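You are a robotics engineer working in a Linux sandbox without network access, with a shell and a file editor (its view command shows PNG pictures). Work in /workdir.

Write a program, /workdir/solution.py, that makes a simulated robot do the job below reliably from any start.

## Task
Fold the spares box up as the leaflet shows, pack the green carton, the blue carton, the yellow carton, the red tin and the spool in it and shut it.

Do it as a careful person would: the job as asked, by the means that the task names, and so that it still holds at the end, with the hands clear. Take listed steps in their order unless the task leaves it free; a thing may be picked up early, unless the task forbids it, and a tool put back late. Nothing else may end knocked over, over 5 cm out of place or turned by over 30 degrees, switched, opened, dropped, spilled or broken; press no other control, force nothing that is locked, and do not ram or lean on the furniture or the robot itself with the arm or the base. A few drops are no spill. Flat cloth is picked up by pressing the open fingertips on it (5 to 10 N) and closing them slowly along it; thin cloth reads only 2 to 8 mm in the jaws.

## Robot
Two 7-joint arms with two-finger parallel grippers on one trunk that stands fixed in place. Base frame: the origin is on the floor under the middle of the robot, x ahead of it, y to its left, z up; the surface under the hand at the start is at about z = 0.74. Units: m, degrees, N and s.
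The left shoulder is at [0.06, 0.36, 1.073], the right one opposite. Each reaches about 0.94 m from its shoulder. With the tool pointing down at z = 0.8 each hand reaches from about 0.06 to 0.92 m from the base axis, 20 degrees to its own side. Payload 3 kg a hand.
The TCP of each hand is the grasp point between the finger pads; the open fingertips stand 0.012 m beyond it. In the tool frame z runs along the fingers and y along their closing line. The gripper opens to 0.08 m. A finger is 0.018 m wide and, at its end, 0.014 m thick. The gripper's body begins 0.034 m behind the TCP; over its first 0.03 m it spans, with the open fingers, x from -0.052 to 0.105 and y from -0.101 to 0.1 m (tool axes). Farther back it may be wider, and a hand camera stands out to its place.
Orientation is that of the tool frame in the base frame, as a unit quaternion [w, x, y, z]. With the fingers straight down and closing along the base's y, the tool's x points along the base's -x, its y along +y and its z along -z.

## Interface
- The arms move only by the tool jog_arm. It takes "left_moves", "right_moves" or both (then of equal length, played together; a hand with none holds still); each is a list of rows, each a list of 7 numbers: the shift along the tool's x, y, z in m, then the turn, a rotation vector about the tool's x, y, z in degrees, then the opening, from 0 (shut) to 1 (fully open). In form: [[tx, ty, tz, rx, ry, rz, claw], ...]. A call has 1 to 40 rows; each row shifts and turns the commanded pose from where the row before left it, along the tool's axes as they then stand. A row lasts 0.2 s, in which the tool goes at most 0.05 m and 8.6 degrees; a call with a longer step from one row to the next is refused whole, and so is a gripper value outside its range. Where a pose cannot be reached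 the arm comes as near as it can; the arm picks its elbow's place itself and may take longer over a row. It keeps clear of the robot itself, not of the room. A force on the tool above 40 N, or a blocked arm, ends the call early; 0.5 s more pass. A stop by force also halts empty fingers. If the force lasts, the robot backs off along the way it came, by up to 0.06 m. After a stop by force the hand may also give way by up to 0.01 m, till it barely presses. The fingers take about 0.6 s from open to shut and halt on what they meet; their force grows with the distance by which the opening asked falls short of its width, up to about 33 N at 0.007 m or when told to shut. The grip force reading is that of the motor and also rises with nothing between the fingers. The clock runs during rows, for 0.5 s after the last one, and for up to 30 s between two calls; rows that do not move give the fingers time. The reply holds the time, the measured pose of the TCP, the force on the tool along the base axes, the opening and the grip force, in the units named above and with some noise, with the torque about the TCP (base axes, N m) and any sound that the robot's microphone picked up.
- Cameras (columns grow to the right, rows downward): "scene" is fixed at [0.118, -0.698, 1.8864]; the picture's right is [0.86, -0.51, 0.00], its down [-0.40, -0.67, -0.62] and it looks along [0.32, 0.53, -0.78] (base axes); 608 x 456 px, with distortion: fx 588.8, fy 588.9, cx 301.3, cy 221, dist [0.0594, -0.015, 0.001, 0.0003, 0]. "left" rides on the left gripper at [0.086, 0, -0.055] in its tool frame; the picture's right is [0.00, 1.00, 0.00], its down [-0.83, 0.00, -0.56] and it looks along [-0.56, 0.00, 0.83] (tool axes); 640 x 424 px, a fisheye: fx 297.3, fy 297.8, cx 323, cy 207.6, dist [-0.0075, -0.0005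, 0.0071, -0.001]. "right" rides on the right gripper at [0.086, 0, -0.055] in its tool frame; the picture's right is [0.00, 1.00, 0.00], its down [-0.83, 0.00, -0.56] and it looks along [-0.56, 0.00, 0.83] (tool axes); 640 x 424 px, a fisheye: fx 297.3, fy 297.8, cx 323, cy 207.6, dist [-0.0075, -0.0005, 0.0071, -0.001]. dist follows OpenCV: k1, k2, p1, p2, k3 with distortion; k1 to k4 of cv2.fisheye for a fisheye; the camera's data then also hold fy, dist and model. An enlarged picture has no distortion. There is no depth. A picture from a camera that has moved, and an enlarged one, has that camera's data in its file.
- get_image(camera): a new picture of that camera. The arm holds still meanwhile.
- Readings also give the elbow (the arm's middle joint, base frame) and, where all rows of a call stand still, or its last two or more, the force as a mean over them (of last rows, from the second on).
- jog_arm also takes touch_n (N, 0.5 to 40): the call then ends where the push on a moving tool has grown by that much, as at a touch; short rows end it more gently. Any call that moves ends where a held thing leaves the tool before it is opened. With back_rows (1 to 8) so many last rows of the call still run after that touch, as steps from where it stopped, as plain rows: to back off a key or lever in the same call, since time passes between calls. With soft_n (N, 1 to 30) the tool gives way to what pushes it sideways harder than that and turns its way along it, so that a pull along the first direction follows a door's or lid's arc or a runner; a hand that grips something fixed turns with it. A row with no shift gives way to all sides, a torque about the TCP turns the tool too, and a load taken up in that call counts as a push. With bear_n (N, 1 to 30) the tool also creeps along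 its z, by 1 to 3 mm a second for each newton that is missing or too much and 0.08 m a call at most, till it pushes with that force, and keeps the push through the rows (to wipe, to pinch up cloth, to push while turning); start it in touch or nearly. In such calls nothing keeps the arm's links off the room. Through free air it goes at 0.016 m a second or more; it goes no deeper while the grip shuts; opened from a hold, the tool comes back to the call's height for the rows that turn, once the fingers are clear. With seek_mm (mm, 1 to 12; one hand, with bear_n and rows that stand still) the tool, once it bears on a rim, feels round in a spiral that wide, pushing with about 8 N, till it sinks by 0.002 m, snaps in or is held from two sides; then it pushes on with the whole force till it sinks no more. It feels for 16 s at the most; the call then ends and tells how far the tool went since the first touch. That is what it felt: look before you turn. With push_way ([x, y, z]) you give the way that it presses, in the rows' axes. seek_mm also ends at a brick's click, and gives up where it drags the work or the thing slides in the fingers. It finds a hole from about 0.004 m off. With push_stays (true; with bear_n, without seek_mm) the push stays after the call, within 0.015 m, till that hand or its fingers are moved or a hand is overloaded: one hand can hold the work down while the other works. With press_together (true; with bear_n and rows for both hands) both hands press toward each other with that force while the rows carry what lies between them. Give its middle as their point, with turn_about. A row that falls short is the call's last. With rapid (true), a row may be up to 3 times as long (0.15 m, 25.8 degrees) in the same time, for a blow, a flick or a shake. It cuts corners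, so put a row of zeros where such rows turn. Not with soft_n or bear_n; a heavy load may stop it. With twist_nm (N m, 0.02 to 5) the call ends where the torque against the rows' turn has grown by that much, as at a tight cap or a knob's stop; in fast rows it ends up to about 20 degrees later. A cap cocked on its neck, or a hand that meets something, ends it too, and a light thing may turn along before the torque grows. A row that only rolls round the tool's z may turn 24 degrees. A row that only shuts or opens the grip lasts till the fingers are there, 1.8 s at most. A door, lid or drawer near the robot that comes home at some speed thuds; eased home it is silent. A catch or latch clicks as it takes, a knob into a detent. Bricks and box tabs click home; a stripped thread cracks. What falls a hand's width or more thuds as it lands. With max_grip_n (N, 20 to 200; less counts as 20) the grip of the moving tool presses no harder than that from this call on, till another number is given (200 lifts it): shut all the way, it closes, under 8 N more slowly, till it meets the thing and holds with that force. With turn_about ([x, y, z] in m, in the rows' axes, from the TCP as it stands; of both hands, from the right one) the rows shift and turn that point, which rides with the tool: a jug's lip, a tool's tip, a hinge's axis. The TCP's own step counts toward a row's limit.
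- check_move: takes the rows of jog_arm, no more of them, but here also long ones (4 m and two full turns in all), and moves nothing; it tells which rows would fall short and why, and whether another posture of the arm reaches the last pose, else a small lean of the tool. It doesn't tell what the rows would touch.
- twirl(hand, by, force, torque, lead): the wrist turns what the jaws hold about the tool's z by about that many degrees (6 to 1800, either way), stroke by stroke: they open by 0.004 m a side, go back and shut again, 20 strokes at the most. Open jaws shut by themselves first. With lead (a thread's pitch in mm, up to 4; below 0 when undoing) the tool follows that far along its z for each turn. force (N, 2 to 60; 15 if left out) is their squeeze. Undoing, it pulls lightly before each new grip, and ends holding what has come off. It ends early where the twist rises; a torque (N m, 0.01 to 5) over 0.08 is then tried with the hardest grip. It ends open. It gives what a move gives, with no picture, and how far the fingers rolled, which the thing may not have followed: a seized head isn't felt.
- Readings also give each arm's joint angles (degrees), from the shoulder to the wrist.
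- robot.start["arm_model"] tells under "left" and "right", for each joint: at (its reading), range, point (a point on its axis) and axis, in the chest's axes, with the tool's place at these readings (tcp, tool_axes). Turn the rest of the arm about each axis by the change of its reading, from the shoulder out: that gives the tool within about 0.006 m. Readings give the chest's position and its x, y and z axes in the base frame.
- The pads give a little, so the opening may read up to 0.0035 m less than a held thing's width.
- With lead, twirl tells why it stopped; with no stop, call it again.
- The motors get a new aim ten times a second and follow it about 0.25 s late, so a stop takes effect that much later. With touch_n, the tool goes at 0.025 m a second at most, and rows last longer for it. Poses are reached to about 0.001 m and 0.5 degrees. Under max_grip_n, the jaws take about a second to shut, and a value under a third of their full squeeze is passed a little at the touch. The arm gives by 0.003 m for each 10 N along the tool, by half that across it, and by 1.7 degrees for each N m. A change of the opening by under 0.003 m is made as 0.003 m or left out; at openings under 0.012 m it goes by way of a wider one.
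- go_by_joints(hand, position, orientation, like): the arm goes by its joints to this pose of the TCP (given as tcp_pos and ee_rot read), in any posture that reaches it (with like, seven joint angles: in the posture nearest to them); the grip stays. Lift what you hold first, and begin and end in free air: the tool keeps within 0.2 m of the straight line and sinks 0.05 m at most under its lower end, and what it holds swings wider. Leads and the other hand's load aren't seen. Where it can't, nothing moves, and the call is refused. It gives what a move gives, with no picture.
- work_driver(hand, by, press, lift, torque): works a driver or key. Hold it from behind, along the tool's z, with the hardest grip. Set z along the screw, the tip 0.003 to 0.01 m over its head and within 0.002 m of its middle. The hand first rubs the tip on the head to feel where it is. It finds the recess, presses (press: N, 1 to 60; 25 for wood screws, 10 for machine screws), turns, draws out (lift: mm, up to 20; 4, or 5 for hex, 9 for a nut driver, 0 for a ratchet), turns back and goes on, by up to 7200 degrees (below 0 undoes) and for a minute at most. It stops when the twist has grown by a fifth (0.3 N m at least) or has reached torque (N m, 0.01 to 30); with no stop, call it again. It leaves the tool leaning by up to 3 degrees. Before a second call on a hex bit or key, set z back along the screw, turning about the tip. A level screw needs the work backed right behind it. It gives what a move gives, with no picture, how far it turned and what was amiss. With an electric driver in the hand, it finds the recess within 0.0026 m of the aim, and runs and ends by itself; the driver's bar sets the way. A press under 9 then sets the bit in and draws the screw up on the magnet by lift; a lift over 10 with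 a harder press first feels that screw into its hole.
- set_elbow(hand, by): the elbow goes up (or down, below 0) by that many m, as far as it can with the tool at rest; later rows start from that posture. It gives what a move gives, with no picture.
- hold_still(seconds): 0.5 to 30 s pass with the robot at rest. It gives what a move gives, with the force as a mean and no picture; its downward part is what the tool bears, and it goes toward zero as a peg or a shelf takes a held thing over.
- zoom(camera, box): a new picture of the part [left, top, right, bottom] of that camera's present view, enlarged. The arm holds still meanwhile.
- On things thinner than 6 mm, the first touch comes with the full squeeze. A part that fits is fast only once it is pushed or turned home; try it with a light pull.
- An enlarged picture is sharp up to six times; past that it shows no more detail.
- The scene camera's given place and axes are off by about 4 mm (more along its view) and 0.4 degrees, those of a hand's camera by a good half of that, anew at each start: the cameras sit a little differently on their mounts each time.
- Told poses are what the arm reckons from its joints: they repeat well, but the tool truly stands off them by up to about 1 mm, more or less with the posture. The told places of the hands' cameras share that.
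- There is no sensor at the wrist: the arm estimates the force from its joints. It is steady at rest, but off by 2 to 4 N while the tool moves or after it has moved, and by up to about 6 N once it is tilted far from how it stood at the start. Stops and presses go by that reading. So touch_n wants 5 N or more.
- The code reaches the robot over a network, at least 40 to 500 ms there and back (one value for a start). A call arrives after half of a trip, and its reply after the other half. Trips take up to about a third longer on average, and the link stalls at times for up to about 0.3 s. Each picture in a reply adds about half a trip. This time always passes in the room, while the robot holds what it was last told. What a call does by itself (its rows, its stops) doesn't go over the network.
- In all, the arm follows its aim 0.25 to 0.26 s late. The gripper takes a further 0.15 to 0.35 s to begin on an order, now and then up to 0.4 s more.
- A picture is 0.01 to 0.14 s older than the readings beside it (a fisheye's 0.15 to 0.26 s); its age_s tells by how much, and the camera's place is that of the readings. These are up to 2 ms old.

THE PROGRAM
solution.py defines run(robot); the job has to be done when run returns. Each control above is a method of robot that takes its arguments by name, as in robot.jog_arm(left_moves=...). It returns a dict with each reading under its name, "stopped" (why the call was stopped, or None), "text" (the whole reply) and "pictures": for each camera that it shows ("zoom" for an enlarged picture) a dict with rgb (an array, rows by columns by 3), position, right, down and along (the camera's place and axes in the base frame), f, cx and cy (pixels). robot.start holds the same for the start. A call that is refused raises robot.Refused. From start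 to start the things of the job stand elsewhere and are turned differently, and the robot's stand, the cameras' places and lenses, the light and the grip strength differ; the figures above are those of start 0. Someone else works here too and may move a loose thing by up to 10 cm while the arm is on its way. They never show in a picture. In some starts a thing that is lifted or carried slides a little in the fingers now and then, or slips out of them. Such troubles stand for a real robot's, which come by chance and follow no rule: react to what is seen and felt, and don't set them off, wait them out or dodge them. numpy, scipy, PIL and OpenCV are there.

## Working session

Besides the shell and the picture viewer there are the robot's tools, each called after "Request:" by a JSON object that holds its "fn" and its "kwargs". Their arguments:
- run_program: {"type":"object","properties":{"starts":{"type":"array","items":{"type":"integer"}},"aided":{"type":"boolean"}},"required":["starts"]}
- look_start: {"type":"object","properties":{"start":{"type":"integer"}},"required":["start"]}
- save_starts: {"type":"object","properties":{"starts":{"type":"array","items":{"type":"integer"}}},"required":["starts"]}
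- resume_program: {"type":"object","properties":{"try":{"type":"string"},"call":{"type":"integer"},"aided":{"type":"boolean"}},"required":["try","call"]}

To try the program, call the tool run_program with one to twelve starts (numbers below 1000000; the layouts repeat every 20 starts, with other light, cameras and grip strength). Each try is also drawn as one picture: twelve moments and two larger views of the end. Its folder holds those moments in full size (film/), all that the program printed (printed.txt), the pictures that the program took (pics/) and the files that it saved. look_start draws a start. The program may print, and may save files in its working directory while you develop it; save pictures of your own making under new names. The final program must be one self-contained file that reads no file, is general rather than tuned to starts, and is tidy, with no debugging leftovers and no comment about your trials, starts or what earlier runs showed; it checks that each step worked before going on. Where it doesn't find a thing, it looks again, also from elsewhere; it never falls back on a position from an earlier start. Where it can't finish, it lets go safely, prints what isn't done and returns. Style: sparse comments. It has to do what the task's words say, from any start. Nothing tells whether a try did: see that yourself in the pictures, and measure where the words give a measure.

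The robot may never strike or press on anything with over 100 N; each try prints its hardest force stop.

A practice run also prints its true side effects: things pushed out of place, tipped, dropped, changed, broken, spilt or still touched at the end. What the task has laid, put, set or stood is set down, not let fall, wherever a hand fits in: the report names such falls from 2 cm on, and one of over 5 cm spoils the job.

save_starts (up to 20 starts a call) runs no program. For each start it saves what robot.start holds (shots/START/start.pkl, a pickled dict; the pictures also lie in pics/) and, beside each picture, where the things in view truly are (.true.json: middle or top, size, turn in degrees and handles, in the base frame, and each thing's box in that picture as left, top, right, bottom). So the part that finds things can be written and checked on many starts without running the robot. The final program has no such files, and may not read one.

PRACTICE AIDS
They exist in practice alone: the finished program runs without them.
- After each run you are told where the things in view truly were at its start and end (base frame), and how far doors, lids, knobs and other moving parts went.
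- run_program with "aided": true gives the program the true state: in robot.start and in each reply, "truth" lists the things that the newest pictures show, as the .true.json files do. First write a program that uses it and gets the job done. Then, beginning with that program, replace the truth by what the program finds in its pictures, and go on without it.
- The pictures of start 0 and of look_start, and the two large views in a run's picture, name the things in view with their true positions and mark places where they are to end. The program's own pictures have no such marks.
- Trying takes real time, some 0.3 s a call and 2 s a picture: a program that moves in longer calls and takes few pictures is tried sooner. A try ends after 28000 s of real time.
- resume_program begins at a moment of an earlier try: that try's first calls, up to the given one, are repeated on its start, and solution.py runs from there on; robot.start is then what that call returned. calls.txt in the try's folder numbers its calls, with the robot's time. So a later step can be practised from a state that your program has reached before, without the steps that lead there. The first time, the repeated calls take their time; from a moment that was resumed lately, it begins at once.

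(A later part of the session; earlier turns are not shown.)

```bash
cd /workdir; cat src/g_plan.py src/h_eyes.py src/j_folder.py
```

```text
FRONT, LID = 0, 1
# For each stage the yaws that keep the arms apart, and its outermost poses: hand, fingertip, heading, lean.
STAGES = {
    'sides': ((142, 166), [(FRONT, (152, 0, 0), 0, 0), (LID, (-152, 0, 0), 180, 0), (LID, (-108, 0, 35), 180, 20),
                           (LID, (-50, 0, 3), 180, 20), (FRONT, (50, 0, 3), 0, 20)]),
    'ears': ((142, 190), [(FRONT, (132, -77, 8), 0, 14), (FRONT, (-132, -77, 8), 180, 14), (LID, (0, 145, 3), 90, 10),
                          (LID, (132, 77, 8), 0, 14), (LID, (-132, 77, 8), 180, 14), (FRONT, (0, -135, 3), -90, 10)]),
    'front': ((142, 190), [(FRONT, (0, -181, 0), -90, 0), (LID, (0, 180, 3), 90, 15)]),
    'wings': ((142, 160), [(FRONT, (139, 188, 0), 0, 0), (LID, (-139, 188, 0), 180, 0), (LID, (-112, 188, 25), 180, 20),
                           (FRONT, (80, 188, 3), 0, 20)]),
    'corners': ((146, 164), [(LID, (-88, -10, 44), 180, 20), (LID, (-55, -35, 30), 180, 20), (FRONT, (88, -10, 44), 0, 20)]),
    'lid': ((146, 164), [(LID, (0, 292, 0), 90, 0), (LID, (0, 274, 10), 90, 22), (FRONT, (0, -60, 52), -90, 45),
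                         (LID, (-44, -30, 15), 90, 0), (LID, (44, -30, 15), 90, 0), (FRONT, (-45, 35, 15), -90, 0)])}
HAND_HULL = np.array([(x, s * y, z) for s in (1, -1) for x, y, z in
                      ((9, 54, 12), (-9, 54, 12), (9, 25, 12), (9, 65, -21), (20, 103, -34), (95, 16, -48), (112, 16, -66))], float)


def placed(points, places, mirror):
    """Points in the box's axes, for each of many places of the box."""
    x, y, z = np.moveaxis(points * vec(mirror, 1, 1), -1, 0)
    px, py, yaw = places.T[:, :, None]
    c, s = cos(yaw), sin(yaw)
    return np.stack([px + c * x - s * y, py + s * x + c * y, z + 0 * px], -1)


def box_edges(folds):
    panel, _, flat, _ = MARKS
    R, t = (np.array(part)[panel] for part in zip(*panel_frames(folds).values()))
    return dot(R, flat[:, None]) + t


def box_rim(folds):
    return box_edges(folds)[MARKS[1] == NOTHING][::2]


def strain(room, stage, places, mirror, folds, spare=0):
    """How badly each place suits a stage; 0 where everything has room, support and reach."""
    def short(margin):
        return np.maximum(spare - margin, 0) ** 2

    (low, high), poses = STAGES[stage]
    yaw = (places[:, 2] if mirror > 0 else 180 - places[:, 2]) % 360
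    total = short(3 * np.minimum(yaw - low, high - yaw))
    total += short(room.clearance(placed(box_rim(folds), places, mirror)).min(1) - 4)
    for role, point, heading, lean in poses:
        tcp, R = hand_pose(vec(*point), heading, lean)[:3], attitude(heading, lean)
        points = placed(np.vstack([tcp, tcp + R[:, 2], tcp + HAND_HULL @ R.T]), places, mirror)
        total += short(room.clearance(points[:, 2:]).min(1) - 4)
        total += short(slack(HANDS[::mirror][role], points[:, 0], points[:, 1] - points[:, 0]))
        if point[2] <= CARD:
            total += short(room.support(points[:, 0]) - (25 if point[2] else 0))
    return total


def better_place(room, stages, box, folds):
    """A place for the first of the stages, mindful of the others, that the box can slide to in a line."""
    here = box.place[None]
    now = strain(room, stages[0], here, box.mirror, folds)[0]
    if now < 10:
        return None
    x, y, yaw = np.mgrid[80:300:7., -150:151:7., 143:190:3.].reshape(3, -1)
    places = np.stack([room.edge[0] + x, here[0, 1] + y, yaw if box.mirror > 0 else 180 - yaw], 1)
    steps = places - here
    steps[:, 2] = wrap(steps[:, 2])
    need = strain(room, stages[0], places, box.mirror, folds)
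    keep = np.argsort(need)[:4000]
    places, steps, need = places[keep], steps[keep], need[keep]
    cost = need + 0.03 * np.linalg.norm(steps * (1, 1, 3), axis=1) + 0.03 * strain(room, stages[0], places, box.mirror, folds, 20)
    for stage in stages[1:]:
        cost += np.minimum(0.2 * strain(room, stage, places, box.mirror, folds, 6), 20)
    rim = box_rim(folds)
    least = min(room.clearance(placed(rim, here, box.mirror)).min(), 4) - 1
    for share in np.linspace(0.1, 0.9, 9):
        cost += 20 * np.maximum(least - room.clearance(placed(rim, here + share * steps, box.mirror)).min(1), 0) ** 2
    best = np.argmin(cost)
    return Frame(here[0] + steps[best], box.mirror) if need[best] < 0.6 * now else None


EARS = ('near front ear', 'far front ear', 'near back ear', 'far back ear')
TABLE = np.stack(np.meshgrid(np.arange(240, 950, 2.5), np.arange(-720, 720, 2.5), indexing='ij'), -1)


class Eyes:
    """Keeps `box`, `folds` and `things` up to date from the hands' cameras."""

    def __init__(self, robot):
        self.robot, self.arms = robot, Arms(robot)
        self.mounts = {hand: np.zeros(6) for hand in HANDS}
        self.folds, self.loose = dict.fromkeys(NAMES[1:], 0.), NAMES[1:]
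        self.box = self.room = self.last_look = None
        self.table, self.views = {hand: np.zeros(3, np.float32) for hand in HANDS}, []
        self.things = [Thing(*data) for data in THINGS]

    def hand(self, role):
        return HANDS[::self.box.mirror][role]

    def snap(self, hand):
        arms, other = self.arms, other_hand(hand)
        view = View(hand, self.robot.get_image(camera=hand)['pictures'][hand], self.mounts[hand], self.table[hand], arms.gap(hand))
        view.leave_out(arms.position(other), arms.rotation(other))
        return view

    def views_from(self, poses):
        for hand in poses:
            self.arms.untwist(hand, 65)
        self.arms.fly(poses, wait=2)
        return [self.snap(hand) for hand in poses]

    def overview(self, x=370, y=190, z=380, turn=0):
        return self.views_from({hand: vec(x, s * y, z, 180 - s * turn, 0, OPEN) for hand, s in zip(HANDS, (1, -1))})

    def watch(self, heading, y=10, z=200):
        """Both hands look at the box, facing each other."""
        return self.views_from({self.hand(role): self.box.pose((*(0, y) + 125 * unit(h), z), h)
                                for role, h in ((FRONT, heading), (LID, heading + 180))})

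    def survey(self):
        """Finds the blank, the things and what is in the way, and fits the cameras' mounts."""
        for shift in (0, 50, -30):
            views = self.overview(540 + shift, 260, 340, 10) + self.overview(370 + shift)
            fit, box, _ = fit_box(views, likely_places(views[2:], Frame((560, 0, 180), 1), {}, 180, 330), {}, None, ())
            if fit > 0.12:
                break
        else:
            raise Trouble('the blank was not found')
        for view in views[2:]:
            view.table[:] = table_tones(*from_above(view))
        self.search_table(views, self.things)
        self.room = Room(views, [thing.place for thing in self.things])
        for thing in self.things:
            thing.home = thing.place
        self.box = Frame(box.place, 1 if cos(box.place[2]) < 0 else -1)
        self.box = calibrate(views + self.watch(-90), self.box, self.mounts)

    def search_table(self, views, things):
        for thing in sorted(things, key=lambda thing: thing.round):
            thing.spot(views, TABLE, self.others(thing), self.room, 0.1)

    def spot_near(self, thing, views, radius):
        return thing.spot(views, square(thing.place, radius, 2), self.others(thing), self.room, 0.3)

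    def others(self, thing):
        return [other for other in self.things if other is not thing]

    def is_inside(self, thing, margin=0):
        return np.all(abs(self.box.local(vec(*thing.place[:2], 0))[:2]) < vec(SIDE_X, WALL_Y) + margin)

    def move_box(self, box):
        """Takes a new place for the box, and so for what is in it."""
        for thing in filter(self.is_inside, self.things):
            x, y, yaw = thing.place
            thing.place = vec(*box.world(self.box.local(vec(x, y, 0)))[:2], yaw + box.place[2] - self.box.place[2])
        self.box = box

    def look(self, stance, moved=None):
        """Finds the box again, and how a panel that was moved now stands."""
        if self.last_look == (stance, self.arms.reply['t']):
            return
        lost = False
        for _ in range(5):
            views = self.views = self.overview() if lost else self.watch(*stance)
            fit, box, folds = fit_box(views, [self.box], self.folds, moved, self.loose)
            if fit < 0.3:
                guesses = [box] + likely_places(views, self.box, self.folds, 44, 150 + 100 * lost)
                fit, box, folds = fit_box(views, guesses, self.folds, moved, self.loose)
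            settled = not lost and np.linalg.norm(box.origin - self.box.origin) < 35
            lost = fit < 0.22 - 0.07 * lost
            if not lost:
                self.move_box(box)
                if settled:
                    self.last_look = stance, self.arms.reply['t']
                    return self.folds.update(folds)
        raise Trouble('the box was not found')

    def confirm(self, hand, allowed=8, panels=NAMES):
        """Makes sure from where a hand is that the box has stayed in place."""
        self.arms.go(hand, self.arms.pose[hand], wait=1)
        views = [self.snap(hand)]
        box = refine(views, search_place(views, self.box, self.folds, panels), self.folds, (), panels)[0]
        shift = np.linalg.norm((box.place - self.box.place) * (1, 1, 2))
        if shift > allowed or agreement(views, box, self.folds, panels) < 0.15:
            raise Trouble('the box is not where it was')
        return box


class Finger:
    """A hand working at one panel, led by its fingertips' inner corner: (outward, height, lean)."""

    def __init__(self, arms, box, hand, heading, aside=0, gap=OPEN):
        self.arms, self.box, self.hand, self.heading, self.gap = arms, box, hand, heading, gap
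        self.origin, self.out = vec(0, aside, 1), vec(*unit(heading), 0)

    def pose(self, x, z, lean=0):
        return self.box.pose(self.origin + x * self.out + (0, 0, z), self.heading, lean, self.gap, -9)

    def go(self, points, **options):
        return self.arms.go(self.hand, *(self.pose(*p) for p in points), **options)

    def push(self):
        return self.arms.force(self.hand) @ self.box.axes @ self.out

    def height(self):
        return self.arms.position(self.hand)[2] - 12 - self.table

    def feel_table(self, x):
        for _ in range(3):
            self.go([(x, 4.5)])
            if self.go([(x, -5)], step=0.8, touch_n=4):
                height = self.arms.position(self.hand)[2] - 12
                if abs(height - 1) < 2.5:
                    self.origin[2] = self.table = height
                    return self.arms.press(*self.arms.pressing)  # a hard touch takes the other hand's push off
        raise Trouble('the table was not felt where it should be')

    def preload(self, edge, force):
        """Skims the table up to a flat panel's cut edge and presses on it; tells how far in the finger is aimed."""
        self.go([(edge + 4, 2.5)], step=3, wait=1)
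        self.go([(edge + 2, SKIM + 0.5)], step=1, wait=2)
        idle, depth = self.push(), 4
        self.origin[2] -= np.clip(self.height() - SKIM - 0.5, -0.3, 1)
        self.go([(edge + 1.5, SKIM)], step=1)
        while True:
            self.go([(edge - depth, SKIM)], step=1, wait=2)
            missing = force - (self.push() - idle)
            if missing < 1.5 or depth > 10:
                return depth
            depth += min(3, missing / 1.6)

    def turn_up(self, hinge, length, start, end, leaning=((45, 110), (0, 20)), dwell=0):
        """Folds a panel from `start` to `end`; a flat one is first lifted by friction on its edge."""
        edge, depth = hinge + length, 4
        if start < 9:
            self.feel_table(edge + 9)
            depth = self.preload(edge, 14)
            self.go([(hinge - depth + length * (cos(a) - a / 400), SKIM + length * sin(a)) for a in (8, 16, 24, 32)])
            self.go([(edge + 7, 0.4 * length), (edge + 7, 4)])
            depth = min(self.preload(edge, 7), 9)

        def arc(angle):
            lean = np.interp(angle, *leaning)
            if angle < 90 - lean:
                point = length * unit(angle) + 1.5 * unit(angle - 90) - np.interp(angle, (10, 80), (6, 9)) * unit(90 - lean)
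            else:
                point = (length - np.interp(angle, (120, 170), (9, 6))) * unit(angle) + 1.5 * unit(angle - 90)
            return hinge + point[0] - np.interp(angle, (30, 80), (depth, 1)), max(1.5 + point[1], 2.2), lean

        first = max(18 if length < 60 else 9, start - 10)
        if start >= 9:
            self.go([(edge + 9, arc(first)[1])])
        self.go([arc(a) for a in (*np.arange(first, end, 9), end)], step=8 if length < 60 else 12, wait=5 * dwell)
        self.go([arc(a) for a in np.arange(end - 15, 0.45 * end - 15, -18)], step=15)
        self.go([(edge + 9, length + 30, 5)])

    def flatten(self, hinge, length, start, end):
        """Presses a raised panel over onto its neighbour, so that it will stay upright."""
        def arc(angle):
            x, z = (length - 7) * unit(angle) + 1.5 * unit(angle - 90)
            return hinge + x, 1.5 + z, np.interp(angle, (120, 165), (15, 0))

        x, z, lean = arc(start - 10)
        self.go([(x + 12, length + 20, lean), (x + 12, z, lean)])
        self.go([arc(a) for a in (*np.arange(start - 10, end, 15), end)], step=8, wait=5)
        self.arms.settle(self.hand, 5)
        self.go([arc(a) for a in (160, 140, 120, 100, 80, 65)] + [(hinge + 20, length + 30, 15)], step=12)


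SKIM = 1.1
WALLED = ('front', 'top', 'inner', 'near side', 'far side', 'near front ear', 'far front ear')
SLIP = (1.1, 1.1, 1.2)


class Folder(Eyes):
    """The hand work on the box."""

    def finger(self, role, *args):
        return Finger(self.arms, self.box, self.hand(role), *args)

    def hold(self, role, point, heading, lean, force, gap=OPEN, other=None):
        """Pins the box with the fingertips, while the other hand goes to watch and sees that it is still there."""
        arms, hand = self.arms, self.hand(role)

        def above(height):
            return self.box.pose(vec(*point) + (0, 0, height), heading, lean, gap, 9)

        arms.fly({hand: above(75), **({} if other is None else {self.hand(1 - role): other})})
        if arms.go(hand, above(4), touch_n=12):
            raise Trouble('the holding hand met something early')
        arms.go(hand, above(-1), step=0.8)
        arms.press(hand, force)
        if arms.force(hand)[2] < force - 7:
            raise Trouble('the holding hand found no support')
        if other is not None:
            self.confirm(self.hand(1 - role))

    def let_go(self, role):
        self.arms.release(self.hand(role), 20)
        self.arms.go(self.hand(role), self.arms.shifted(self.hand(role), 55))

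    def slide(self, goal):
        """Slides the box over the table: by its front wall once that stands, else under both hands' fingertips."""
        arms, start = self.arms, self.box
        walled = self.folds['inner'] > 60

        def at(share, height, gap=30):
            box = Frame(start.place + share * (goal.place - start.place) * (1 if walled else SLIP), start.mirror)
            if walled:
                return {self.hand(FRONT): box.pose((0, -65.5, 28 + height), 0, 0, gap)}
            return {self.hand(FRONT): box.pose((0, -135 if self.folds['front'] < 5 else -15, CARD + height), -90),
                    self.hand(LID): box.pose((0, 200, CARD + height), 90)}

        def lead(*waypoints, **options):
            return arms.follow({hand: [poses[hand] for poses in waypoints] for hand in waypoints[0]}, **options)

        if walled:
            arms.park(self.hand(LID))
        arms.fly(at(0, 75))
        if lead(at(0, 30), at(0, 4), touch_n=12):
            raise Trouble('a hand met something early')
        height, gap = (4, 6) if walled else (-5.5, OPEN)
        lead(at(0, height, gap), step=0.8, wait=4)
        self.move_box(goal)
        lead(*(at(share, height, gap) for share in np.linspace(0.1, 1, 10)), step=6 if walled else 2.5, turn=2)
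        lead(at(1, 6), step=4, wait=4)
        lead(at(1, 75))

    def raise_side(self, name):
        role = FRONT if name == 'near side' else LID
        watch = self.finger(role, 180 * role).pose(125, 150)
        self.hold(1 - role, (-50 * cos(180 * role), 0, CARD), 180 - 180 * role, 20, 26, other=watch)
        finger = self.finger(role, 180 * role)
        finger.go([(142, 50)])
        finger.turn_up(SIDE_X, 41.8, self.folds[name], 157, dwell=4)
        self.let_go(1 - role)

    def turn_ear(self, name):
        """Swings an ear in with one finger and pinches it back against its side."""
        sx, sy = (1 if 'near' in name else -1), (1 if 'back' in name else -1)
        role, arms, gap = (LID if sy > 0 else FRONT), self.arms, 44
        hand = self.hand(role)
        self.hold(1 - role, (0, -sy * 145, CARD), -sy * 90, 10, 22, other=self.box.pose((sx * 30, sy * 110, 170), sy * 90, 0, gap))

        def at(x, y, angle, lean, z=8, gap=gap):
            return self.box.pose((sx * x, sy * y, z), bearing(unit(angle) * (sx, sy)), lean, gap, -9)

        def swing(angle, off=0, z=8):
            radius, ahead = (33.25 - gap / 2, 1.5 + off) if angle <= 90 else (33.25, 1.5)
            x, y = (SIDE_X, EAR_Y) + radius * unit(angle + 90) + ahead * unit(angle)
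            return at(x + gap / 2 * (angle > 90), y, min(angle, 90), 14 - max(angle - 90, 0) / 8, z)

        arms.fly({hand: swing(0, 30, 75)})
        arms.go(hand, swing(0, 30), swing(0, 12))
        arms.go(hand, *map(swing, (*range(0, 91, 10), 100, 115, 130)), at(SIDE_X, 30, 90, 8), step=10)
        arms.go(hand, at(87, 30, 90, 8, gap=21), wait=2)
        arms.go(hand, at(SIDE_X, 30, 90, 8), wait=2)
        arms.go(hand, *map(swing, (130, 110, 90)), swing(90, 12), swing(90, 12, 75), step=15)
        arms.go(hand, at(98, 0, 90, 0, 75), at(98, 0, 90, 0, 30))
        arms.go(hand, at(70, 0, 90, 0, 30), step=6, wait=5)
        arms.go(hand, at(90, 0, 90, 0, 30), at(90, 0, 90, 0, 75), step=10)
        self.let_go(1 - role)

    def raise_front(self):
        self.hold(LID, (0, 15, CARD), 90, 8, 26, other=self.finger(FRONT, -90).pose(165, 150))
        finger = self.finger(FRONT, -90)
        finger.go([(171, 100)])
        finger.turn_up(WALL_Y, 93.2, self.folds['front'], 90, ((20, 70), (0, 25)))
        self.let_go(LID)

    def roll_front(self):
        """Rolls the wall top and the inner wall over the ears, and draws the tabs to their slots."""
        arms, hand, gap = self.arms, self.hand(FRONT), 44
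        self.hold(LID, (0, 180, CARD), 90, 15, 22, other=self.box.pose((0, -150, 170), -90, 0, gap))

        def at(y, z):
            return self.box.pose((0, y - gap / 2, z), 0, 0, gap)

        def roll(front, inner, radius=36):
            def out(angle):
                return unit(180 - angle)
            top = min(max(inner - front - 12, 0.7 * (inner - front)), 90)
            point = (-WALL_Y, 1.5) + 43 * out(front) + 7 * out(front + top) + 1.5 * out(inner - 90)
            if inner < 109:
                return at(*point + 40 * out(inner) - (40.5 - radius) * out(109) - (13.5, 0))
            if inner <= 180:
                return at(*point + radius * out(inner) - (13.5, 0))
            return at(*point + np.interp(inner, (180, 230), (radius - 13.5, 28)) * out(inner))

        front, curl = self.folds['front'], self.folds['top'] + self.folds['inner']
        if curl < 28:  # a first, steep stroke breaks the creases
            over = [at(-80, 80), at(-68, 76), at(-59, 68), at(-55, 59), at(-54, 48), at(-54, 44)]
            first = max(front - 8, 14)
            arms.fly({hand: at(-172, 130)})
            arms.go(hand, at(-172, 93 * sin(first) + 2))
            arms.go(hand, *(roll(a, a + 14, 33) for a in np.linspace(first, 77, 6)), *over[:3], step=12)
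            arms.go(hand, *over[3:], step=6)
            arms.go(hand, *over[-2::-1], at(-135, 76), step=12)
        path = [(47, 86), (55, 100), (62, 114), (69, 128), (76, 141), (80, 160), (82, 180), (83, 195), (84, 210), (85, 225)]
        if curl > 70:  # a roll that has sprung open is drawn back over the ears
            path = [(front, front + curl - 15), (60, 60 + curl), (80, 75 + curl), (100, 83 + curl), (100, 208), (90, 225)]
        arms.fly({hand: roll(*path[0])})
        arms.go(hand, *(roll(*angles) for angles in path), step=6)
        self.let_go(LID)
        self.pinch_front((35, 22, 0), (22, 22, 0), (32, 14, -10), (30, 9.5, -21))
        self.folds.update(dict.fromkeys(WALLED, 89))

    def pinch_front(self, *way_in):
        """Squeezes the inner wall upright, then guides it lightly while the hand's heel drives the tabs into their slots."""
        arms, hand = self.arms, self.hand(FRONT)

        def move(gap, z, lean=-21, step=5):
            with suppress(Slip):
                arms.go(hand, self.box.pose((-9, -65.5, z), 0, lean, gap, -9), step=step, wait=4)

        for pose in way_in:
            move(*pose)
        arms.clicks = 0
        for _ in range(3):
            for gap in (16, 0, 7.5):
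                move(gap, 9.5)
            move(7.5, -2, step=0.8)
            if arms.clicks:
                break
        move(20, 8)
        move(OPEN, 10)
        move(OPEN, 80, 0, 30)

    def seat_front(self):
        """Presses the wall top level; tabs that have not clicked home yet are led to their slots first."""
        arms, hand = self.arms, self.hand(FRONT)
        arms.fly({hand: self.box.pose((0, -65.5, 80), 0, 0, 40), self.hand(LID): self.box.pose((0, 170, 200), 90)})
        self.confirm(self.hand(LID), 4)
        if not arms.clicks:
            self.pinch_front((40, 9.5))
        arms.go(hand, self.box.pose((0, -65, 80), -90))
        if arms.go(hand, self.box.pose((0, -65, 53), -90), touch_n=12):
            raise Trouble('the front wall stands too high')
        arms.go(hand, self.box.pose((0, -65, 36), -90), step=0.8, wait=2)
        self.seated = arms.clicks > 0 and arms.force(hand)[2] > 12
        self.let_go(FRONT)

    def wing_finger(self, name, hold_x):
        role = FRONT if name == 'near wing' else LID
        watch = self.finger(role, 180 * role, 188, 28).pose(125, 150)
        self.hold(1 - role, (-hold_x * cos(180 * role), 188, CARD), 180 - 180 * role, 20, 26, 28, watch)
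        return role, self.finger(role, 180 * role, 188, 28)

    def raise_wing(self, name):
        role, finger = self.wing_finger(name, 50)
        finger.go([(130, 45)])
        finger.turn_up(WING_X, 34.3, self.folds[name], 126)
        self.let_go(1 - role)

    def crease_wing(self, name):
        other = 'near wing' if name == 'far wing' else 'far wing'
        role, finger = self.wing_finger(name, 82 if self.folds[other] < 10 else 66)
        finger.flatten(WING_X, 34.3, self.folds[name], 170)
        self.let_go(1 - role)

    def raise_flap(self):
        """Folds the flap only part way: sprung against the front wall it keeps the lid shut."""
        self.hold(FRONT, (0, 150, CARD), -90, 25, 26, other=self.finger(LID, 90).pose(280, 140, 12))
        finger = self.finger(LID, 90)
        finger.go([(283, 45)])
        finger.turn_up(FLAP_Y, 34, self.folds['flap'], 117, ((45, 110), (0, 25)))
        self.let_go(FRONT)

    def raise_lid(self):
        self.hold(FRONT, (0, -35, CARD), -90, 18, 24, other=self.finger(LID, 90).pose(280, 190))
        finger, flap = self.finger(LID, 90), self.folds['flap']
        if self.folds['back'] + self.folds['lid'] < 11:  # lifted by its flap, the lid stays high enough to get under
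            lift = [(*(WALL_Y, 1.5) + 43 * unit(a) + 128 * unit(a + b) + 10 * unit(a + b + flap + c) + 1.5 * unit(a + b + flap + c - 90), 15)
                    for a, b, c in ((0, 0, -10), (0, 0, 10), (4, 3, 17), (10, 6, 20), (17, 11, 23), (24, 15, 23), (31, 21, 23))]
            finger.go([(285, 45, 15), (285, 10, 15)])
            finger.go(lift + lift[-2:2:-1], step=15)
        finger.go([(280, 50, 22), (275, 10, 22)], wait=2)
        arc = [(*(WALL_Y, 1.5) + (171 - np.interp(a, (10, 40, 90), (3, 9, 16))) * unit(a)
                + np.interp(a, (6, 20, 68), (8, 12, 2)) * unit(a - 90), 22)
               for a in (6, 10, 14, 18, 22, 26, 32, 38, 44, 50, 58, 66, 74, 82, 90, 96, 102)]
        finger.go(arc[:-3], step=20)
        with suppress(Trouble):  # the other arm may be in the way of the last stretch
            finger.go(arc[-3:], step=20, wait=5)
        finger.go([(100, 160, 22), (160, 135, 22), (220, 105, 22), (265, 105, 22), (265, 190, 10)], step=25)
        self.let_go(FRONT)

    def lid_point(self, back, lid):
        """Where a finger pushes the lid from behind."""
        radius = np.interp(back + lid, (50, 94, 108, 150), (122, 112, 104, 62))
        clear = 1.5 + np.interp(back + lid, (20, 68), (12, 0))
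        return (*(WALL_Y, 0.5) + 43 * unit(back) + radius * unit(back + lid) + clear * unit(back + lid - 90), 22)

    def shut_lid(self):
        """Swings the lid over and tucks it in; the pushing finger leaves the way it came, in case the lid follows."""
        arms, pusher = self.arms, self.finger(LID, 90)
        self.hold(FRONT, (0, -66, 46), -90, 45, 24, other=pusher.pose(250, 200))
        back, lid = self.folds['back'], self.folds['lid']
        totals = np.linspace(back + lid - 6, 135, 9)
        backs = np.minimum(back + 0.85 * (totals - back - lid), 89)
        arc = list(map(self.lid_point, backs, totals - backs))
        x, z, lean = arc[0]
        pusher.go([(x + 45, 190, lean), (x + 45, z, lean)])
        try:
            pusher.go(arc, step=15)
            self.tuck_flap()
        finally:
            _, y, z = self.box.local(arms.position(pusher.hand))
            pusher.go([point for point in arc[::-1] if point[0] > y or point[1] > z] + [(x + 45, 170, lean)], step=12)

    def tuck_flap(self):
        """Leads the flap behind the front wall and presses the lid home."""
        arms, pusher, guide = self.arms, self.finger(LID, 90), self.finger(FRONT, -90)
        arms.release(guide.hand, 20)
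        guide.go([(100, 65, 45), (120, 110, 20)])
        if pusher.go([self.lid_point(89, 56), self.lid_point(89, 66)], touch_n=22):
            raise Trouble('a wing caught on a side')
        self.folds.update(back=89, lid=65)
        self.move_box(self.confirm(guide.hand, 14, ('front', 'top')))
        guide = self.finger(FRONT, -90)
        guide.go([(105, 68, 8), (92, 68, 8)])
        guide.go([(70, 57, 8), (57.5, 49, 8)], step=4, wait=1)
        arms.go(pusher.hand, arms.shifted(pusher.hand, -22), step=3, wait=1)
        guide.go([(63, 49, 8)], step=0.7)
        guide.go([(90, 54, 8), (170, 120, 8)])
        arms.go(pusher.hand, arms.shifted(pusher.hand, -3), step=3, wait=1)
        arms.go(pusher.hand, arms.shifted(pusher.hand, 20), step=3)
        self.folds.update(back=88, lid=93, flap=87)
```

```bash
cd /workdir; cat src/k_packer.py src/m_job.py src/n_main.py src/z_dev.py; cat build.sh
```

```text
OVER_WALLS = 78.


def hand_room(poses, points, length=9, depth=12):
    """For the parts of an upright hand with its load: how far each point lies beside them, and how far under them."""
    offset, half = points - poses[:, None, :3], poses[:, 5:] / 2
    x, y = (dot(offset[..., :2], unit(poses[:, 3:4] + turn)) for turn in (0, 90))
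    parts = ((0, length, half + 14, -depth), (0, 9, half + 25, 12), (0, 20, 103, 34), (30, 82, 30, 44), (0, 55, 55, 100))
    return (np.array([np.maximum(abs(x - middle) - along, abs(y) - across) for middle, along, across, _ in parts]),
            np.array([bottom - offset[..., 2] for *_, bottom in parts]))


def raised(poses, points, margin, *load):
    """The poses, lifted as far as they must be to pass over the points."""
    beside, under = hand_room(poses, points, *load)
    return poses + np.outer(np.maximum(margin - under, 0).max((0, 2), where=beside < margin, initial=0), (0, 0, 1, 0, 0, 0))


class Packer(Folder):
    """The hand work on the things."""

    def porter(self, thing):
        return HANDS[int(thing.home[1] < self.box.origin[1])]

    def slot(self, thing):
        """Cartons and round things make two rows, with the long carton between them."""
        row = self.box.mirror * (-1 if thing.round else 1)
        return vec(thing.across, 2.5 + row * (2 if thing.long else 52.5 - thing.upright[1] / 2), 0)

    def is_packed(self, thing):
        """Until the long carton is in, the others have to leave its lane free."""
        x, y, _ = self.box.local(vec(*thing.place[:2], 0)) - self.slot(thing)
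        if thing.astray or thing.size[2] > 38:
            return False
        if thing.long or self.is_packed(self.things[-1]):
            return np.hypot(x, y) < 14
        return abs(x) < 4 and abs(y) < 6 and (thing.round or abs(wrap(thing.place[2] - self.box.place[2], 180)) < 8)

    def obstacles(self, thing):
        points = np.vstack([self.box.world(box_edges(self.folds)), *(other.outline() for other in self.others(thing))])
        return points[points[:, 2] > 8]

    def lid_top(self):
        return box_edges(self.folds)[:, 2].max()

    def awkward(self, hand, poses):
        """How far each upright pose is from being in easy reach and clear of tall things."""
        hull = placed(HAND_HULL, poses[:, [0, 1, 3]], 1)
        room = self.room.read(self.room.tall, hull[..., :2]) + 0.3 * (poses[:, 2:3] - hull[..., 2])
        margins = room.min(1) - 12, slack(hand, poses[:, :3], vec(0, 0, -1)) - 8, 145 - abs(wrist_turn(hand, poses))
        return np.maximum(np.negative(margins), 0).sum(0)

    def grasp(self, thing):
        """The grasp that leaves the hand most room, and the thing's width in it; after misses, others get their turn."""
        hand, (a, b, height) = self.porter(thing), thing.size
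        turns, spares, lifts = (axis.ravel() for axis in np.meshgrid(range(0, 360, 15 if a == b else 90), (26, 10), (0, 7)))
        widths = np.where(turns % 180, a, b)
        poses = np.array([(*thing.place[:2], max(23, height - 25) + lift, thing.place[2] + turn, 0, min(OPEN, gap))
                          for turn, gap, lift in zip(turns, widths + spares, lifts)])
        room = np.minimum(np.maximum(*hand_room(poses, self.obstacles(thing))).min((0, 2)), (poses[:, 5] - widths) / 2)
        easy = vec(*thing.place[:2], 0, self.box.heading(90 if hand == self.hand(LID) else -90))
        cost = self.awkward(hand, poses) + 0.02 * abs(wrist_turn(hand, poses) - wrist_turn(hand, easy))
        cost += lifts / 2 - np.minimum(2 * room, room / 4 + 1.5) + 6 * (widths != (b if a > 60 else a))
        best = np.argmin(cost + np.random.default_rng(thing.misses).uniform(0, min(3 * thing.misses, 15), len(cost)))
        return poses[best], widths[best]

    def hover(self, thing, height, aside=0):
        """A pose from which the camera looks straight down on the thing, or from beside its glare."""
        hand, easy = self.porter(thing), self.grasp(thing)[0]
        poses = np.array([(*thing.place[:2] - (69 - aside) * unit(h), height, h, 0, OPEN) for h in range(0, 360, 15)])
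        poses = raised(poses, self.obstacles(thing), 30)
        cost = self.awkward(hand, poses - 55 * np.pad(unit(poses[:, 3]), ((0, 0), (0, 4)))) + self.awkward(hand, poses)
        cost += 0.1 * (poses[:, 2] + abs(wrist_turn(hand, poses) - wrist_turn(hand, easy)))
        return poses[np.argmin(cost)] + (0, 0, 0, 0, -15, 0)

    def route(self, thing, start, goal, *load):
        """Poses that keep as low as they can, straight or along a side of the box."""
        hand, points = self.porter(thing), self.obstacles(thing)
        ys = [np.clip(self.box.local(pose[:3])[1], -110, 290) for pose in (start, goal)]
        detours = [[self.box.pose((x, y, 0), heading) for y in ys] for x in (-210, -160, -125, 160) for heading in range(0, 360, 90)]
        routes = []
        for stops in [[]] + detours:
            stops = np.array([start, *stops, goal])
            turns = wrist_turn(hand, stops) - wrist_turn(hand, start)
            stops[:, 3] = start[3] + turns + wrap(stops[:, 3] - start[3] - turns)
            stops[:, 2], stops[:, 4:] = min(start[2], goal[2]), (0, goal[5])
            poses = np.vstack([np.linspace(a, b, int(np.linalg.norm((b - a) * (1, 1, 0, 3, 0, 0)) / 20) + 1, endpoint=False)
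                               for a, b in zip(stops, stops[1:])] + [stops[-1]])
            poses = raised(poses, points, 11, *load)
            poses[:, 2] = ndimage.maximum_filter1d(poses[:, 2], 3)
            risk = 30 * self.awkward(hand, poses) + 12 * np.maximum(80 - self.room.support(poses), 0)
            routes.append((np.sum(risk + poses[:, 2] ** 2 / 90 + 30), poses))
        return min(routes, key=lambda route: route[0])[1]

    def find(self, thing):
        """Looks down on a thing; where it is gone, looks round from higher up."""
        arms, hand, aside = self.arms, self.porter(thing), 0
        for attempt in range(7):
            arms.park(other_hand(hand))
            arms.untwist(hand, 45)
            arms.fly({hand: self.hover(thing, 110, aside)}, self.lid_top() + 35, wait=2)
            was = thing.place
            if self.spot_near(thing, [self.snap(hand)], 130):
                if np.linalg.norm(thing.place[:2] - was[:2]) < (12 if thing.tumbled else 40):
                    return
                continue
            thing.tumbled |= attempt > 1
            if attempt or not self.spot_near(thing, self.views_from({hand: self.hover(thing, 260)}), 240):
                self.search_table(self.overview(540, 260, 340, 10) + self.overview(), [thing])
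            aside = 45 * (not aside and np.linalg.norm(thing.place[:2] - was[:2]) < 25)
        raise Trouble(f'the {thing.name} was not found')

    def holds(self, hand):
        return self.arms.gap(hand) > 15 > self.arms.pose[hand][5]

    def draw_clear(self, thing):
        """Draws a thing by its top out of a corner where no finger fits beside it, while the box is held down."""
        arms, place = self.arms, self.box.local(vec(*thing.place[:2], 0)) + (0, 0, thing.size[2] + CARD)
        role = FRONT if place[0] > 0 else LID
        hand, way = self.hand(role), -20 * np.sign(place) * (1, 1, 0)

        def at(height):
            return self.box.pose(place + (0, 0, height), 180 * role, 20, 0, 9)

        thing.misses += 1
        for each in HANDS:
            arms.park(each)
        self.hold(1 - role, (-96 * cos(180 * role), -10, 42), 180 - 180 * role, 20, 16, 0, at(110))
        arms.go(hand, at(25))
        arms.go(hand, at(-6), touch_n=5)
        arms.go(hand, arms.pose[hand] + (*(self.box.axes @ way)[:2], -0.5, 0, 0, 0), step=3, wait=2)
        self.let_go(role)
        self.let_go(1 - role)

    def pick(self, thing):
        """Grips the thing; tells its width and whether it sits in the fingers as it has to go into the box."""
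        arms, hand = self.arms, self.porter(thing)
        pose, width = self.grasp(thing)
        above = pose + (0, 0, 50, 0, 0, 0)
        thing.misses += 1
        arms.go(hand, *self.route(thing, arms.pose[hand], above), above)
        met = arms.go(hand, pose, touch_n=8)
        if met and not thing.astray:
            raise Trouble(f'the fingers met something beside the {thing.name}')
        arms.go(hand, arms.shifted(hand, 2 * met))
        arms.grip(hand, 0, wait=3)
        fits = abs(arms.gap(hand) + 1.5 - width) < 5
        if not (fits or thing.astray and self.holds(hand)):
            arms.grip(hand, pose[5])
            raise Trouble(f'the {thing.name} was missed')
        return arms.gap(hand) + 1.5, fits and not met and thing.size[2] < 38 and width == thing.size[thing.long]

    def carry(self, thing, goal, width, depth):
        arms, hand = self.arms, self.porter(thing)
        start = arms.shifted(hand, max(0, depth + 24 - arms.pose[hand][2]))
        poses = self.route(thing, start, vec(*goal[:5], width), np.hypot(*thing.size[:2]) / 2, depth) * (1, 1, 1, 1, 1, 0)
        arms.go(hand, vec(*start[:2], poses[0, 2], *start[3:]), step=15)
        arms.go(hand, *poses, vec(*goal[:2], max(goal[2], poses[-1, 2]), *goal[3:]), step=25)

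    def set_down(self, thing, pose, width, highest=np.inf):
        """Lowers the load till it stands, and lets go of it."""
        arms, hand = self.arms, self.porter(thing)
        arms.go(hand, pose, touch_n=6)
        if arms.position(hand)[2] > highest:
            raise Trouble(f'the {thing.name} met something on its way down')
        arms.grip(hand, min(OPEN, width + (4 if highest < np.inf else 16)))
        arms.go(hand, arms.shifted(hand, 50), step=15)
        thing.astray, thing.misses = False, 0

    def put_back(self, thing, width, depth):
        """Takes the load to where it first lay; a thing that stands on end is tipped over there."""
        arms, hand, tall = self.arms, self.porter(thing), thing.size[2] > 38
        towards = bearing(thing.home[:2] - SHOULDER[hand][:2])
        heading = towards + (60 if hand == 'left' else -60) if tall else thing.home[2]
        self.carry(thing, vec(*thing.home[:2], depth + 30, heading, 0, 0), width, depth)
        arms.go(hand, arms.pose[hand] + (0, 0, 0, 0, -45 * tall, 0))
        self.set_down(thing, vec(*thing.home[:2], 20.5, *arms.pose[hand][3:]), width)

    def stow(self, thing):
        arms, hand = self.arms, self.porter(thing)
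        heading = 90 if hand == self.hand(LID) else -90
        if not (thing.tumbled or self.is_inside(thing, 60)):
            thing.home = self.grasp(thing)[0][[0, 1, 3]]
        width, ready = self.pick(thing)
        depth = min(arms.pose[hand][2], max(23, thing.size[2] - 25) + 8) - 3
        try:
            if not ready or thing.astray and self.is_inside(thing):
                return self.put_back(thing, width, depth)
            try:
                self.carry(thing, self.box.pose(self.slot(thing) + (0, 0, OVER_WALLS - 12), heading, 0, 0), width, depth)
                self.move_box(self.confirm(hand))
                self.set_down(thing, self.box.pose(self.slot(thing) + (0, 0, 8.5), heading, 0, 0), width, 37)
            except Trouble:
                arms.go(hand, arms.pose[hand], wait=3)
                if self.holds(hand):
                    self.put_back(thing, width, depth)
                raise
        except Slip:
            thing.tumbled = thing.astray = True
            raise
        finally:
            thing.place = vec(*arms.position(hand)[:2], arms.pose[hand][3] + 90 * (not thing.long))


LID_UP = (-90, 70, 240)


class Job(Packer):
    seated = False
    to_do = ('fold the walls', 'fold up the lid', 'pack the things', 'shut the lid')

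    def step(self, what, stance, panel, done, act, tries=4):
        """Looks, acts and looks again until the step is seen to be done."""
        for attempt in range(tries + 1):
            try:
                self.look(stance, panel if attempt else None)
                if done():
                    return
                if attempt < tries:
                    act()
            except Trouble as trouble:
                print(f'{what}: {trouble}')
                self.withdraw()
        raise Trouble(f'could not {what}')

    def withdraw(self):
        for hand in sorted(HANDS, key=lambda hand: hand == self.arms.pressing[0]):
            with suppress(Trouble):
                self.arms.release(hand, 25)
                self.arms.go(hand, self.arms.shifted(hand, 60) + (0, SHOULDER[hand][1] / 12, 0, 0, 0, 0))

    def make_room(self, *stages):
        for _ in range(3):
            goal = better_place(self.room, stages, self.box, self.folds)
            if goal is None:
                return
            try:
                self.slide(goal)
            except Trouble as trouble:
                print(f'slide the box: {trouble}')
                self.withdraw()
            self.look(LID_UP if self.folds['back'] > 10 else (-90,))

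    def fold_walls(self):
        folds = self.folds
        self.make_room('sides', 'ears', 'front')
        for name in ('near side', 'far side'):
            self.step(f'raise the {name}', (0,), name, lambda: folds[name] > 68, lambda: self.raise_side(name))
        self.make_room('ears', 'front')
        for name in EARS:
            self.step(f'turn in the {name}', (-90,), name, lambda: folds[name] > 72, lambda: self.turn_ear(name))
        self.make_room('front')
        self.step('raise the front wall', (-90,), 'front', lambda: folds['front'] > 22, self.raise_front)
        self.close_front()

    def close_front(self):
        folds = self.folds
        self.step('roll the front wall', (-90,), 'front',
                  lambda: folds['front'] > 80 and folds['top'] + folds['inner'] > 165, self.roll_front)
        self.step('seat the front wall', (-90,), 'front', lambda: self.seated, self.seat_front)
        folds.update(dict.fromkeys(WALLED, 89.5))
        self.loose = [name for name in self.loose if name not in WALLED]

    def fold_lid(self):
        folds = self.folds
        self.make_room('wings', 'lid')
        for name in ('far wing', 'near wing'):
            self.step(f'raise the {name}', (0, 160), name, lambda: folds[name] > 35, lambda: self.raise_wing(name))
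            self.step(f'crease the {name}', (0, 160), name, lambda: folds[name] > 77, lambda: self.crease_wing(name))
        self.make_room('lid')
        self.step('fold the flap', (-90, 120), 'flap', lambda: folds['flap'] > 40, self.raise_flap)
        self.step('raise the back wall', (-90, 90, 240), 'back', lambda: folds['back'] > 18, self.raise_lid)

    def next_to_pack(self):
        """The first thing that is not seen in its slot, with the hand above it; one that fell comes first."""
        self.look(LID_UP)
        for thing in sorted(self.things, key=lambda thing: not thing.astray):
            if self.is_packed(thing) and not thing.tumbled:
                if self.spot_near(thing, self.views, 40) and self.is_packed(thing):
                    continue
            self.find(thing)
            if not self.is_packed(thing):
                return thing

    def fill(self):
        for _ in range(30):
            try:
                thing = self.next_to_pack()
                if thing is None:
                    return
                if self.is_inside(thing) and thing.misses % 3 == 2:
                    self.make_room('corners')
                    self.draw_clear(thing)
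                else:
                    self.stow(thing)
            except Trouble as trouble:
                print(f'pack: {trouble}')
                self.withdraw()
        raise Trouble('could not pack ' + ', '.join(f'the {thing.name}' for thing in self.things if not self.is_packed(thing)))

    def shut(self):
        def attempt():
            self.make_room('lid')
            self.shut_lid()

        self.step('shut the lid', LID_UP, 'back', lambda: self.folds['back'] + self.folds['lid'] > 174, attempt)

    def work(self):
        for stage in (self.fold_walls, self.fold_lid, self.fill, self.shut):
            stage()
            self.to_do = self.to_do[1:]


def run(robot):
    job = Job(robot)
    try:
        job.survey()
        job.work()
    except Trouble as trouble:
        print(f'Not done: {trouble}. Still to do: {", ".join(job.to_do)}.')
        job.withdraw()
    for hand in HANDS:
        with suppress(Trouble):
            job.arms.park(hand)


import pickle, sys, os, copy
TRUE = {'front': 'front wall', 'top': 'wall top', 'inner': 'inner wall', 'back': 'back wall', 'lid': 'lid', 'flap': 'lid flap'}
def true_name(n, m):
    if n in TRUE: return 'spares box ' + TRUE[n]
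    side, part = n.split(' ', 1)
    return 'spares box ' + ('right ' if (side == 'near') == (m > 0) else 'left ') + ('lid wing' if part == 'wing' else part)
def abbr(n): return ''.join(w[0] for w in n.split()) if ' ' in n else n[:3]

def joints(r): return [[round(a) for a in v] for k, v in r.items() if 'joint angles' in k]

class Spy:
    def __init__(self, robot):
        self.robot, self.start, self.calls, self.T, self.job = robot, robot.start, RESUME[1] if RESUME else 0, {}, None
        self.Refused = robot.Refused
        self.log = open('trace.txt', 'w'); self.texts = open('texts.txt', 'w'); self.last = {}; self.eat(robot.start)
    def eat(self, r):
        self.T.update({t['name']: t for t in r.get('truth', [])}); self.r = r
    def truth(self):
        b = self.T['spares box']; m = self.job.box.mirror
        return Frame((b['centre'][0] * 1000, b['centre'][1] * 1000, b['yaw']), m), {n: self.T.get(true_name(n, m), {}).get('now', self.job.folds[n]) for n in NAMES[1:]}
    def __getattr__(self, name):
        def call(**kw):
            r = getattr(self.robot, name)(**kw); self.calls += 1; self.eat(r)
            f, who = sys._getframe(1), []
            while f and len(who) < 2:
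                if f.f_code.co_name not in ('jog', 'follow', 'go', 'snap', 'cross', 'fly', '<listcomp>', 'views_from', 'grip', '<lambda>'): who.append(f'{f.f_code.co_name}:{f.f_lineno}')
                f = f.f_back
            s = f"{self.calls} t{r.get('t', 0):.0f} {name[:3]} {'<'.join(who)}"; box = self.job and self.job.box
            if box and name == 'jog_arm':
                for h in HANDS:
                    if h + '_moves' in kw:
                        p = np.array(r[h + '_tcp_pos']) * 1000 + BASE; F = np.array(r.get(h + '_mean force', r[h + '_contact_force']))
                        s += f" {h[0]}{np.round(box.local(p), 1).tolist()} e{np.round((p - self.job.arms.aim[h][0]) @ box.axes, 1).tolist()} F{np.round(F @ box.axes).astype(int).tolist()} g{r[h + '_finger_gap'] * 1000:.0f}"
                if self.T:
                    tb, tf = self.truth()
                    s += ' |' + ''.join(f' {abbr(n)}={a:.0f}' for n, a in tf.items() if abs(a - self.last.get(n, 0)) > 1.5)
                    self.last.update({n: a for n, a in tf.items() if abs(a - self.last.get(n, 0)) > 1.5})
                    d = box.local(tb.origin); s += f" box[{d[0]:.0f},{d[1]:.0f},{wrap(tb.place[2] - box.place[2]):.0f}]" + (f" tilt{self.T['spares box']['tilt']}" if self.T['spares box']['tilt'] else '')
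            if r.get('stopped'): s += ' STOP ' + str(r['stopped'])[:150]
            for l in r['text'].split('\n'):
                if 'reach' in l or 'sound' in l.lower() or 'click' in l or 'thud' in l: s += ' // ' + l[:200]
            if 'reach' in s or name == 'go_by_joints': s += ' Q' + str(joints(r))
            elif name == 'jog_arm' and max(abs(q[2]) for q in joints(r)) > 62: s += ' q3' + str([q[2] for q in joints(r)])
            print(s.replace(', ', ','), file=self.log, flush=True)
            print(self.calls, name, {k: v for k, v in kw.items() if 'moves' not in k}, r['text'], file=self.texts, flush=True)
            return r
        return call

class Dev(Job):
    looks = []
    def note(self, *a): print('   #', *a, file=self.robot.log, flush=True)
    def snap(self, hand):
        v = Job.snap(self, hand); self.shots.append(v); return v
    def record(self, tag, was):
        a = self.arms; tb, tf = self.robot.truth() if self.robot.T and self.box else (None, None)
        self.looks.append(dict(tag=tag, call=self.robot.calls, pics=[(v.hand, v.picture) for v in self.shots[-2:]], mounts=copy.deepcopy(self.mounts),
                               hands={h: (a.position(h), a.rotation(h), a.gap(h)) for h in HANDS}, table=self.table,
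                               place=tb and tb.place, folds=tf, mirror=self.box and self.box.mirror, was=was, got=(self.box.place, dict(self.folds)),
                               things=[copy.deepcopy(t.__dict__) for t in self.things], T={k: v for k, v in self.robot.T.items() if 'now' not in v}))
        return tb, tf
    def look(self, stance, moved=None):
        was = self.box.place, dict(self.folds); self.shots = []
        try: Job.look(self, stance, moved)
        finally:
            if self.shots:
                tb, tf = self.record(('look', stance, moved), was)
                msg = f'look {len(self.shots)} fit {agreement(self.shots[-2:], self.box, self.folds):.2f} ' + ' '.join(f'{abbr(n)}={a:.0f}' for n, a in self.folds.items() if abs(a - was[1][n]) > 3)
                if tb:
                    e = self.box.place - tb.place; e[2] = wrap(e[2]); bad = [f'{abbr(n)}={self.folds[n]:.0f}/{tf[n]:.0f}' for n in tf if abs(tf[n] - self.folds[n]) > 14]
                    msg += f' err {e.round(1)} {bad}'
                    if bad or abs(e).max() > 3.5: print(self.robot.calls, msg)
                self.note(msg)
        self.mark()
    def confirm(self, hand, *a):
        was = self.box.place, dict(self.folds); self.shots = []
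        try:
            box = Job.confirm(self, hand, *a); self.note(f'confirm {agreement(self.shots, box, self.folds, *a[1:]):.2f}', box.local(self.box.origin).round(1)); return box
        finally: self.record(('confirm', *a), was)
    def find(self, thing):
        was = copy.deepcopy(thing.__dict__); self.shots = []
        try: Job.find(self, thing)
        finally:
            self.record(('find', thing.name), was); t = self.robot.T.get(thing.name); p = thing.place
            msg = f"find {thing.name} {len(self.shots)} score {getattr(thing, 'score', 0):.2f} {thing.size} local {self.box.local(vec(*p[:2], 0)).round()}"
            if t: msg += f" err {(p[:2] - np.array(t['centre'][:2]) * 1000).round(1)} {wrap(p[2] - t['yaw'], 180):.0f} z{t['centre'][2] * 1000 - 740:.0f} tilt{t['tilt']}"
            self.note(msg)
            if thing.astray and self.folds['back'] > 10: print(self.robot.calls, msg)
    def route(self, thing, start, goal, *load):
        r = Job.route(self, thing, start, goal, *load)
        if load: self.note('route', ' '.join(f'{x:.0f},{y:.0f},{z:.0f},{wrap(h - self.box.place[2]):.0f}' for (x, y, z), h in zip(self.box.local(r[::4, :3]), r[::4, 3])))
        return r
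    drops = None
    def drop_test(self, seed, count=2):
        self.rng = np.random.default_rng(seed); self.drops = {t.name: count for t in self.things}; self.fill()
    def carry(self, thing, goal, width, depth):
        if not self.drops or not self.drops[thing.name] or abs(goal[2] - OVER_WALLS) > 0.01: return Job.carry(self, thing, goal, width, depth)
        self.drops[thing.name] -= 1
        arms, hand, rng = self.arms, self.porter(thing), self.rng
        start = arms.shifted(hand, max(0, depth + 24 - arms.pose[hand][2]))
        poses = self.route(thing, start, vec(*goal[:5], width), np.hypot(*thing.size[:2]) / 2, depth) * (1, 1, 1, 1, 1, 0)
        arms.go(hand, vec(*start[:2], poses[0, 2], *start[3:]), step=15)
        n = rng.choice(len(poses), p=(poses[:, 2] > 55) / np.sum(poses[:, 2] > 55)); lean = -rng.choice([0, 20, 50, 70])
        arms.go(hand, *poses[:n + 1], step=25)
        arms.go(hand, poses[n] + (0, 0, 12 - lean / 2, 0, 0, 0))
        with suppress(Trouble): arms.go(hand, arms.pose[hand] + (0, 0, 0, 0, lean, 0))
        arms.grip(hand, OPEN); arms.go(hand, arms.pose[hand] * (1, 1, 1, 1, 0, 1))
        print('DROP', thing.name, self.box.local(poses[n, :3]).round(), lean)
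        raise Slip('dropped')
    def mark(self):
        self.states[self.robot.calls] = copy.deepcopy({k: v for k, v in self.__dict__.items() if k not in ('robot', 'arms', 'states', 'room', 'box', 'shots', 'views', 'things')} | {'things_': [t.__dict__ for t in self.things], 'place': self.box.place, 'mirror': self.box.mirror, 'arms_': (self.arms.aim, self.arms.pose, self.arms.clicks)})
    def step(self, what, stance, panel, done, act, tries=4):
        count = [0]
        def act2():
            count[0] += 1; self.note(what)
            if count[0] > 1: print(self.robot.calls, 'again:', what, {abbr(n): round(self.folds[n]) for n in family(panel)})
            act()
        Job.step(self, what, stance, panel, done, act2, min(tries, TRIES))
    def slide(self, goal):
        self.note('slide', self.box.place.round(), goal.place.round()); Job.slide(self, goal)
    def withdraw(self):
        if max(t.misses for t in self.things) > TRIES + 2: raise KeyError('too many misses')
        print('  at call', self.robot.calls) if not self.drops else 0; Job.withdraw(self)

def run(robot):
    spy = Spy(robot); job = spy.job = Dev(spy); job.states = {}; job.shots = []
    try:
        if RESUME:
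            S = pickle.load(open(f'/workdir/runs/{RESUME[0]}/looks.pkl', 'rb')); st = S['states'][RESUME[1]]
            job.room = Room.__new__(Room); job.room.__dict__.update(S['room'])
            job.box = Frame(st.pop('place'), st.pop('mirror')); job.arms.aim, job.arms.pose, job.arms.clicks = (*st.pop('arms_'), 0)[:3]; old = st.pop('things', None); new = st.pop('things_', None); job.__dict__.update(st)
            job.last_look = None
            for i, t in enumerate(job.things):
                if new: t.__dict__.update(new[i])
                else: t.place = old[t.name][0]; t.home = S['states'][min(S['states'])]['things'][t.name][0]
        else:
            job.survey()
        main(job); print('DONE', spy.calls)
    except Trouble as t:
        print('GAVE UP', t)
    except Exception as e:
        import traceback; print('CRASH', repr(e), [(f.name, f.lineno) for f in traceback.extract_tb(e.__traceback__)][-4:])
    finally:
        pickle.dump(dict(looks=job.looks, states=job.states, room=job.room and job.room.__dict__), open('looks.pkl', 'wb'))
#!/bin/bash
# ./build.sh dev 'RESUME' 'main body'   |   ./build.sh
cd /workdir
if [ "$1" = dev ]; then
  cat src/[a-m]_*.py src/z_dev.py > solution.py
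  printf '\nRESUME = %s\nTRIES = %s\ndef main(job):\n    %s\n' "${2:-None}" "${TRIES:-2}" "${3:-job.work()}" >> solution.py
else cat src/[a-n]_*.py > solution.py; fi
python3 -c "import solution"
```

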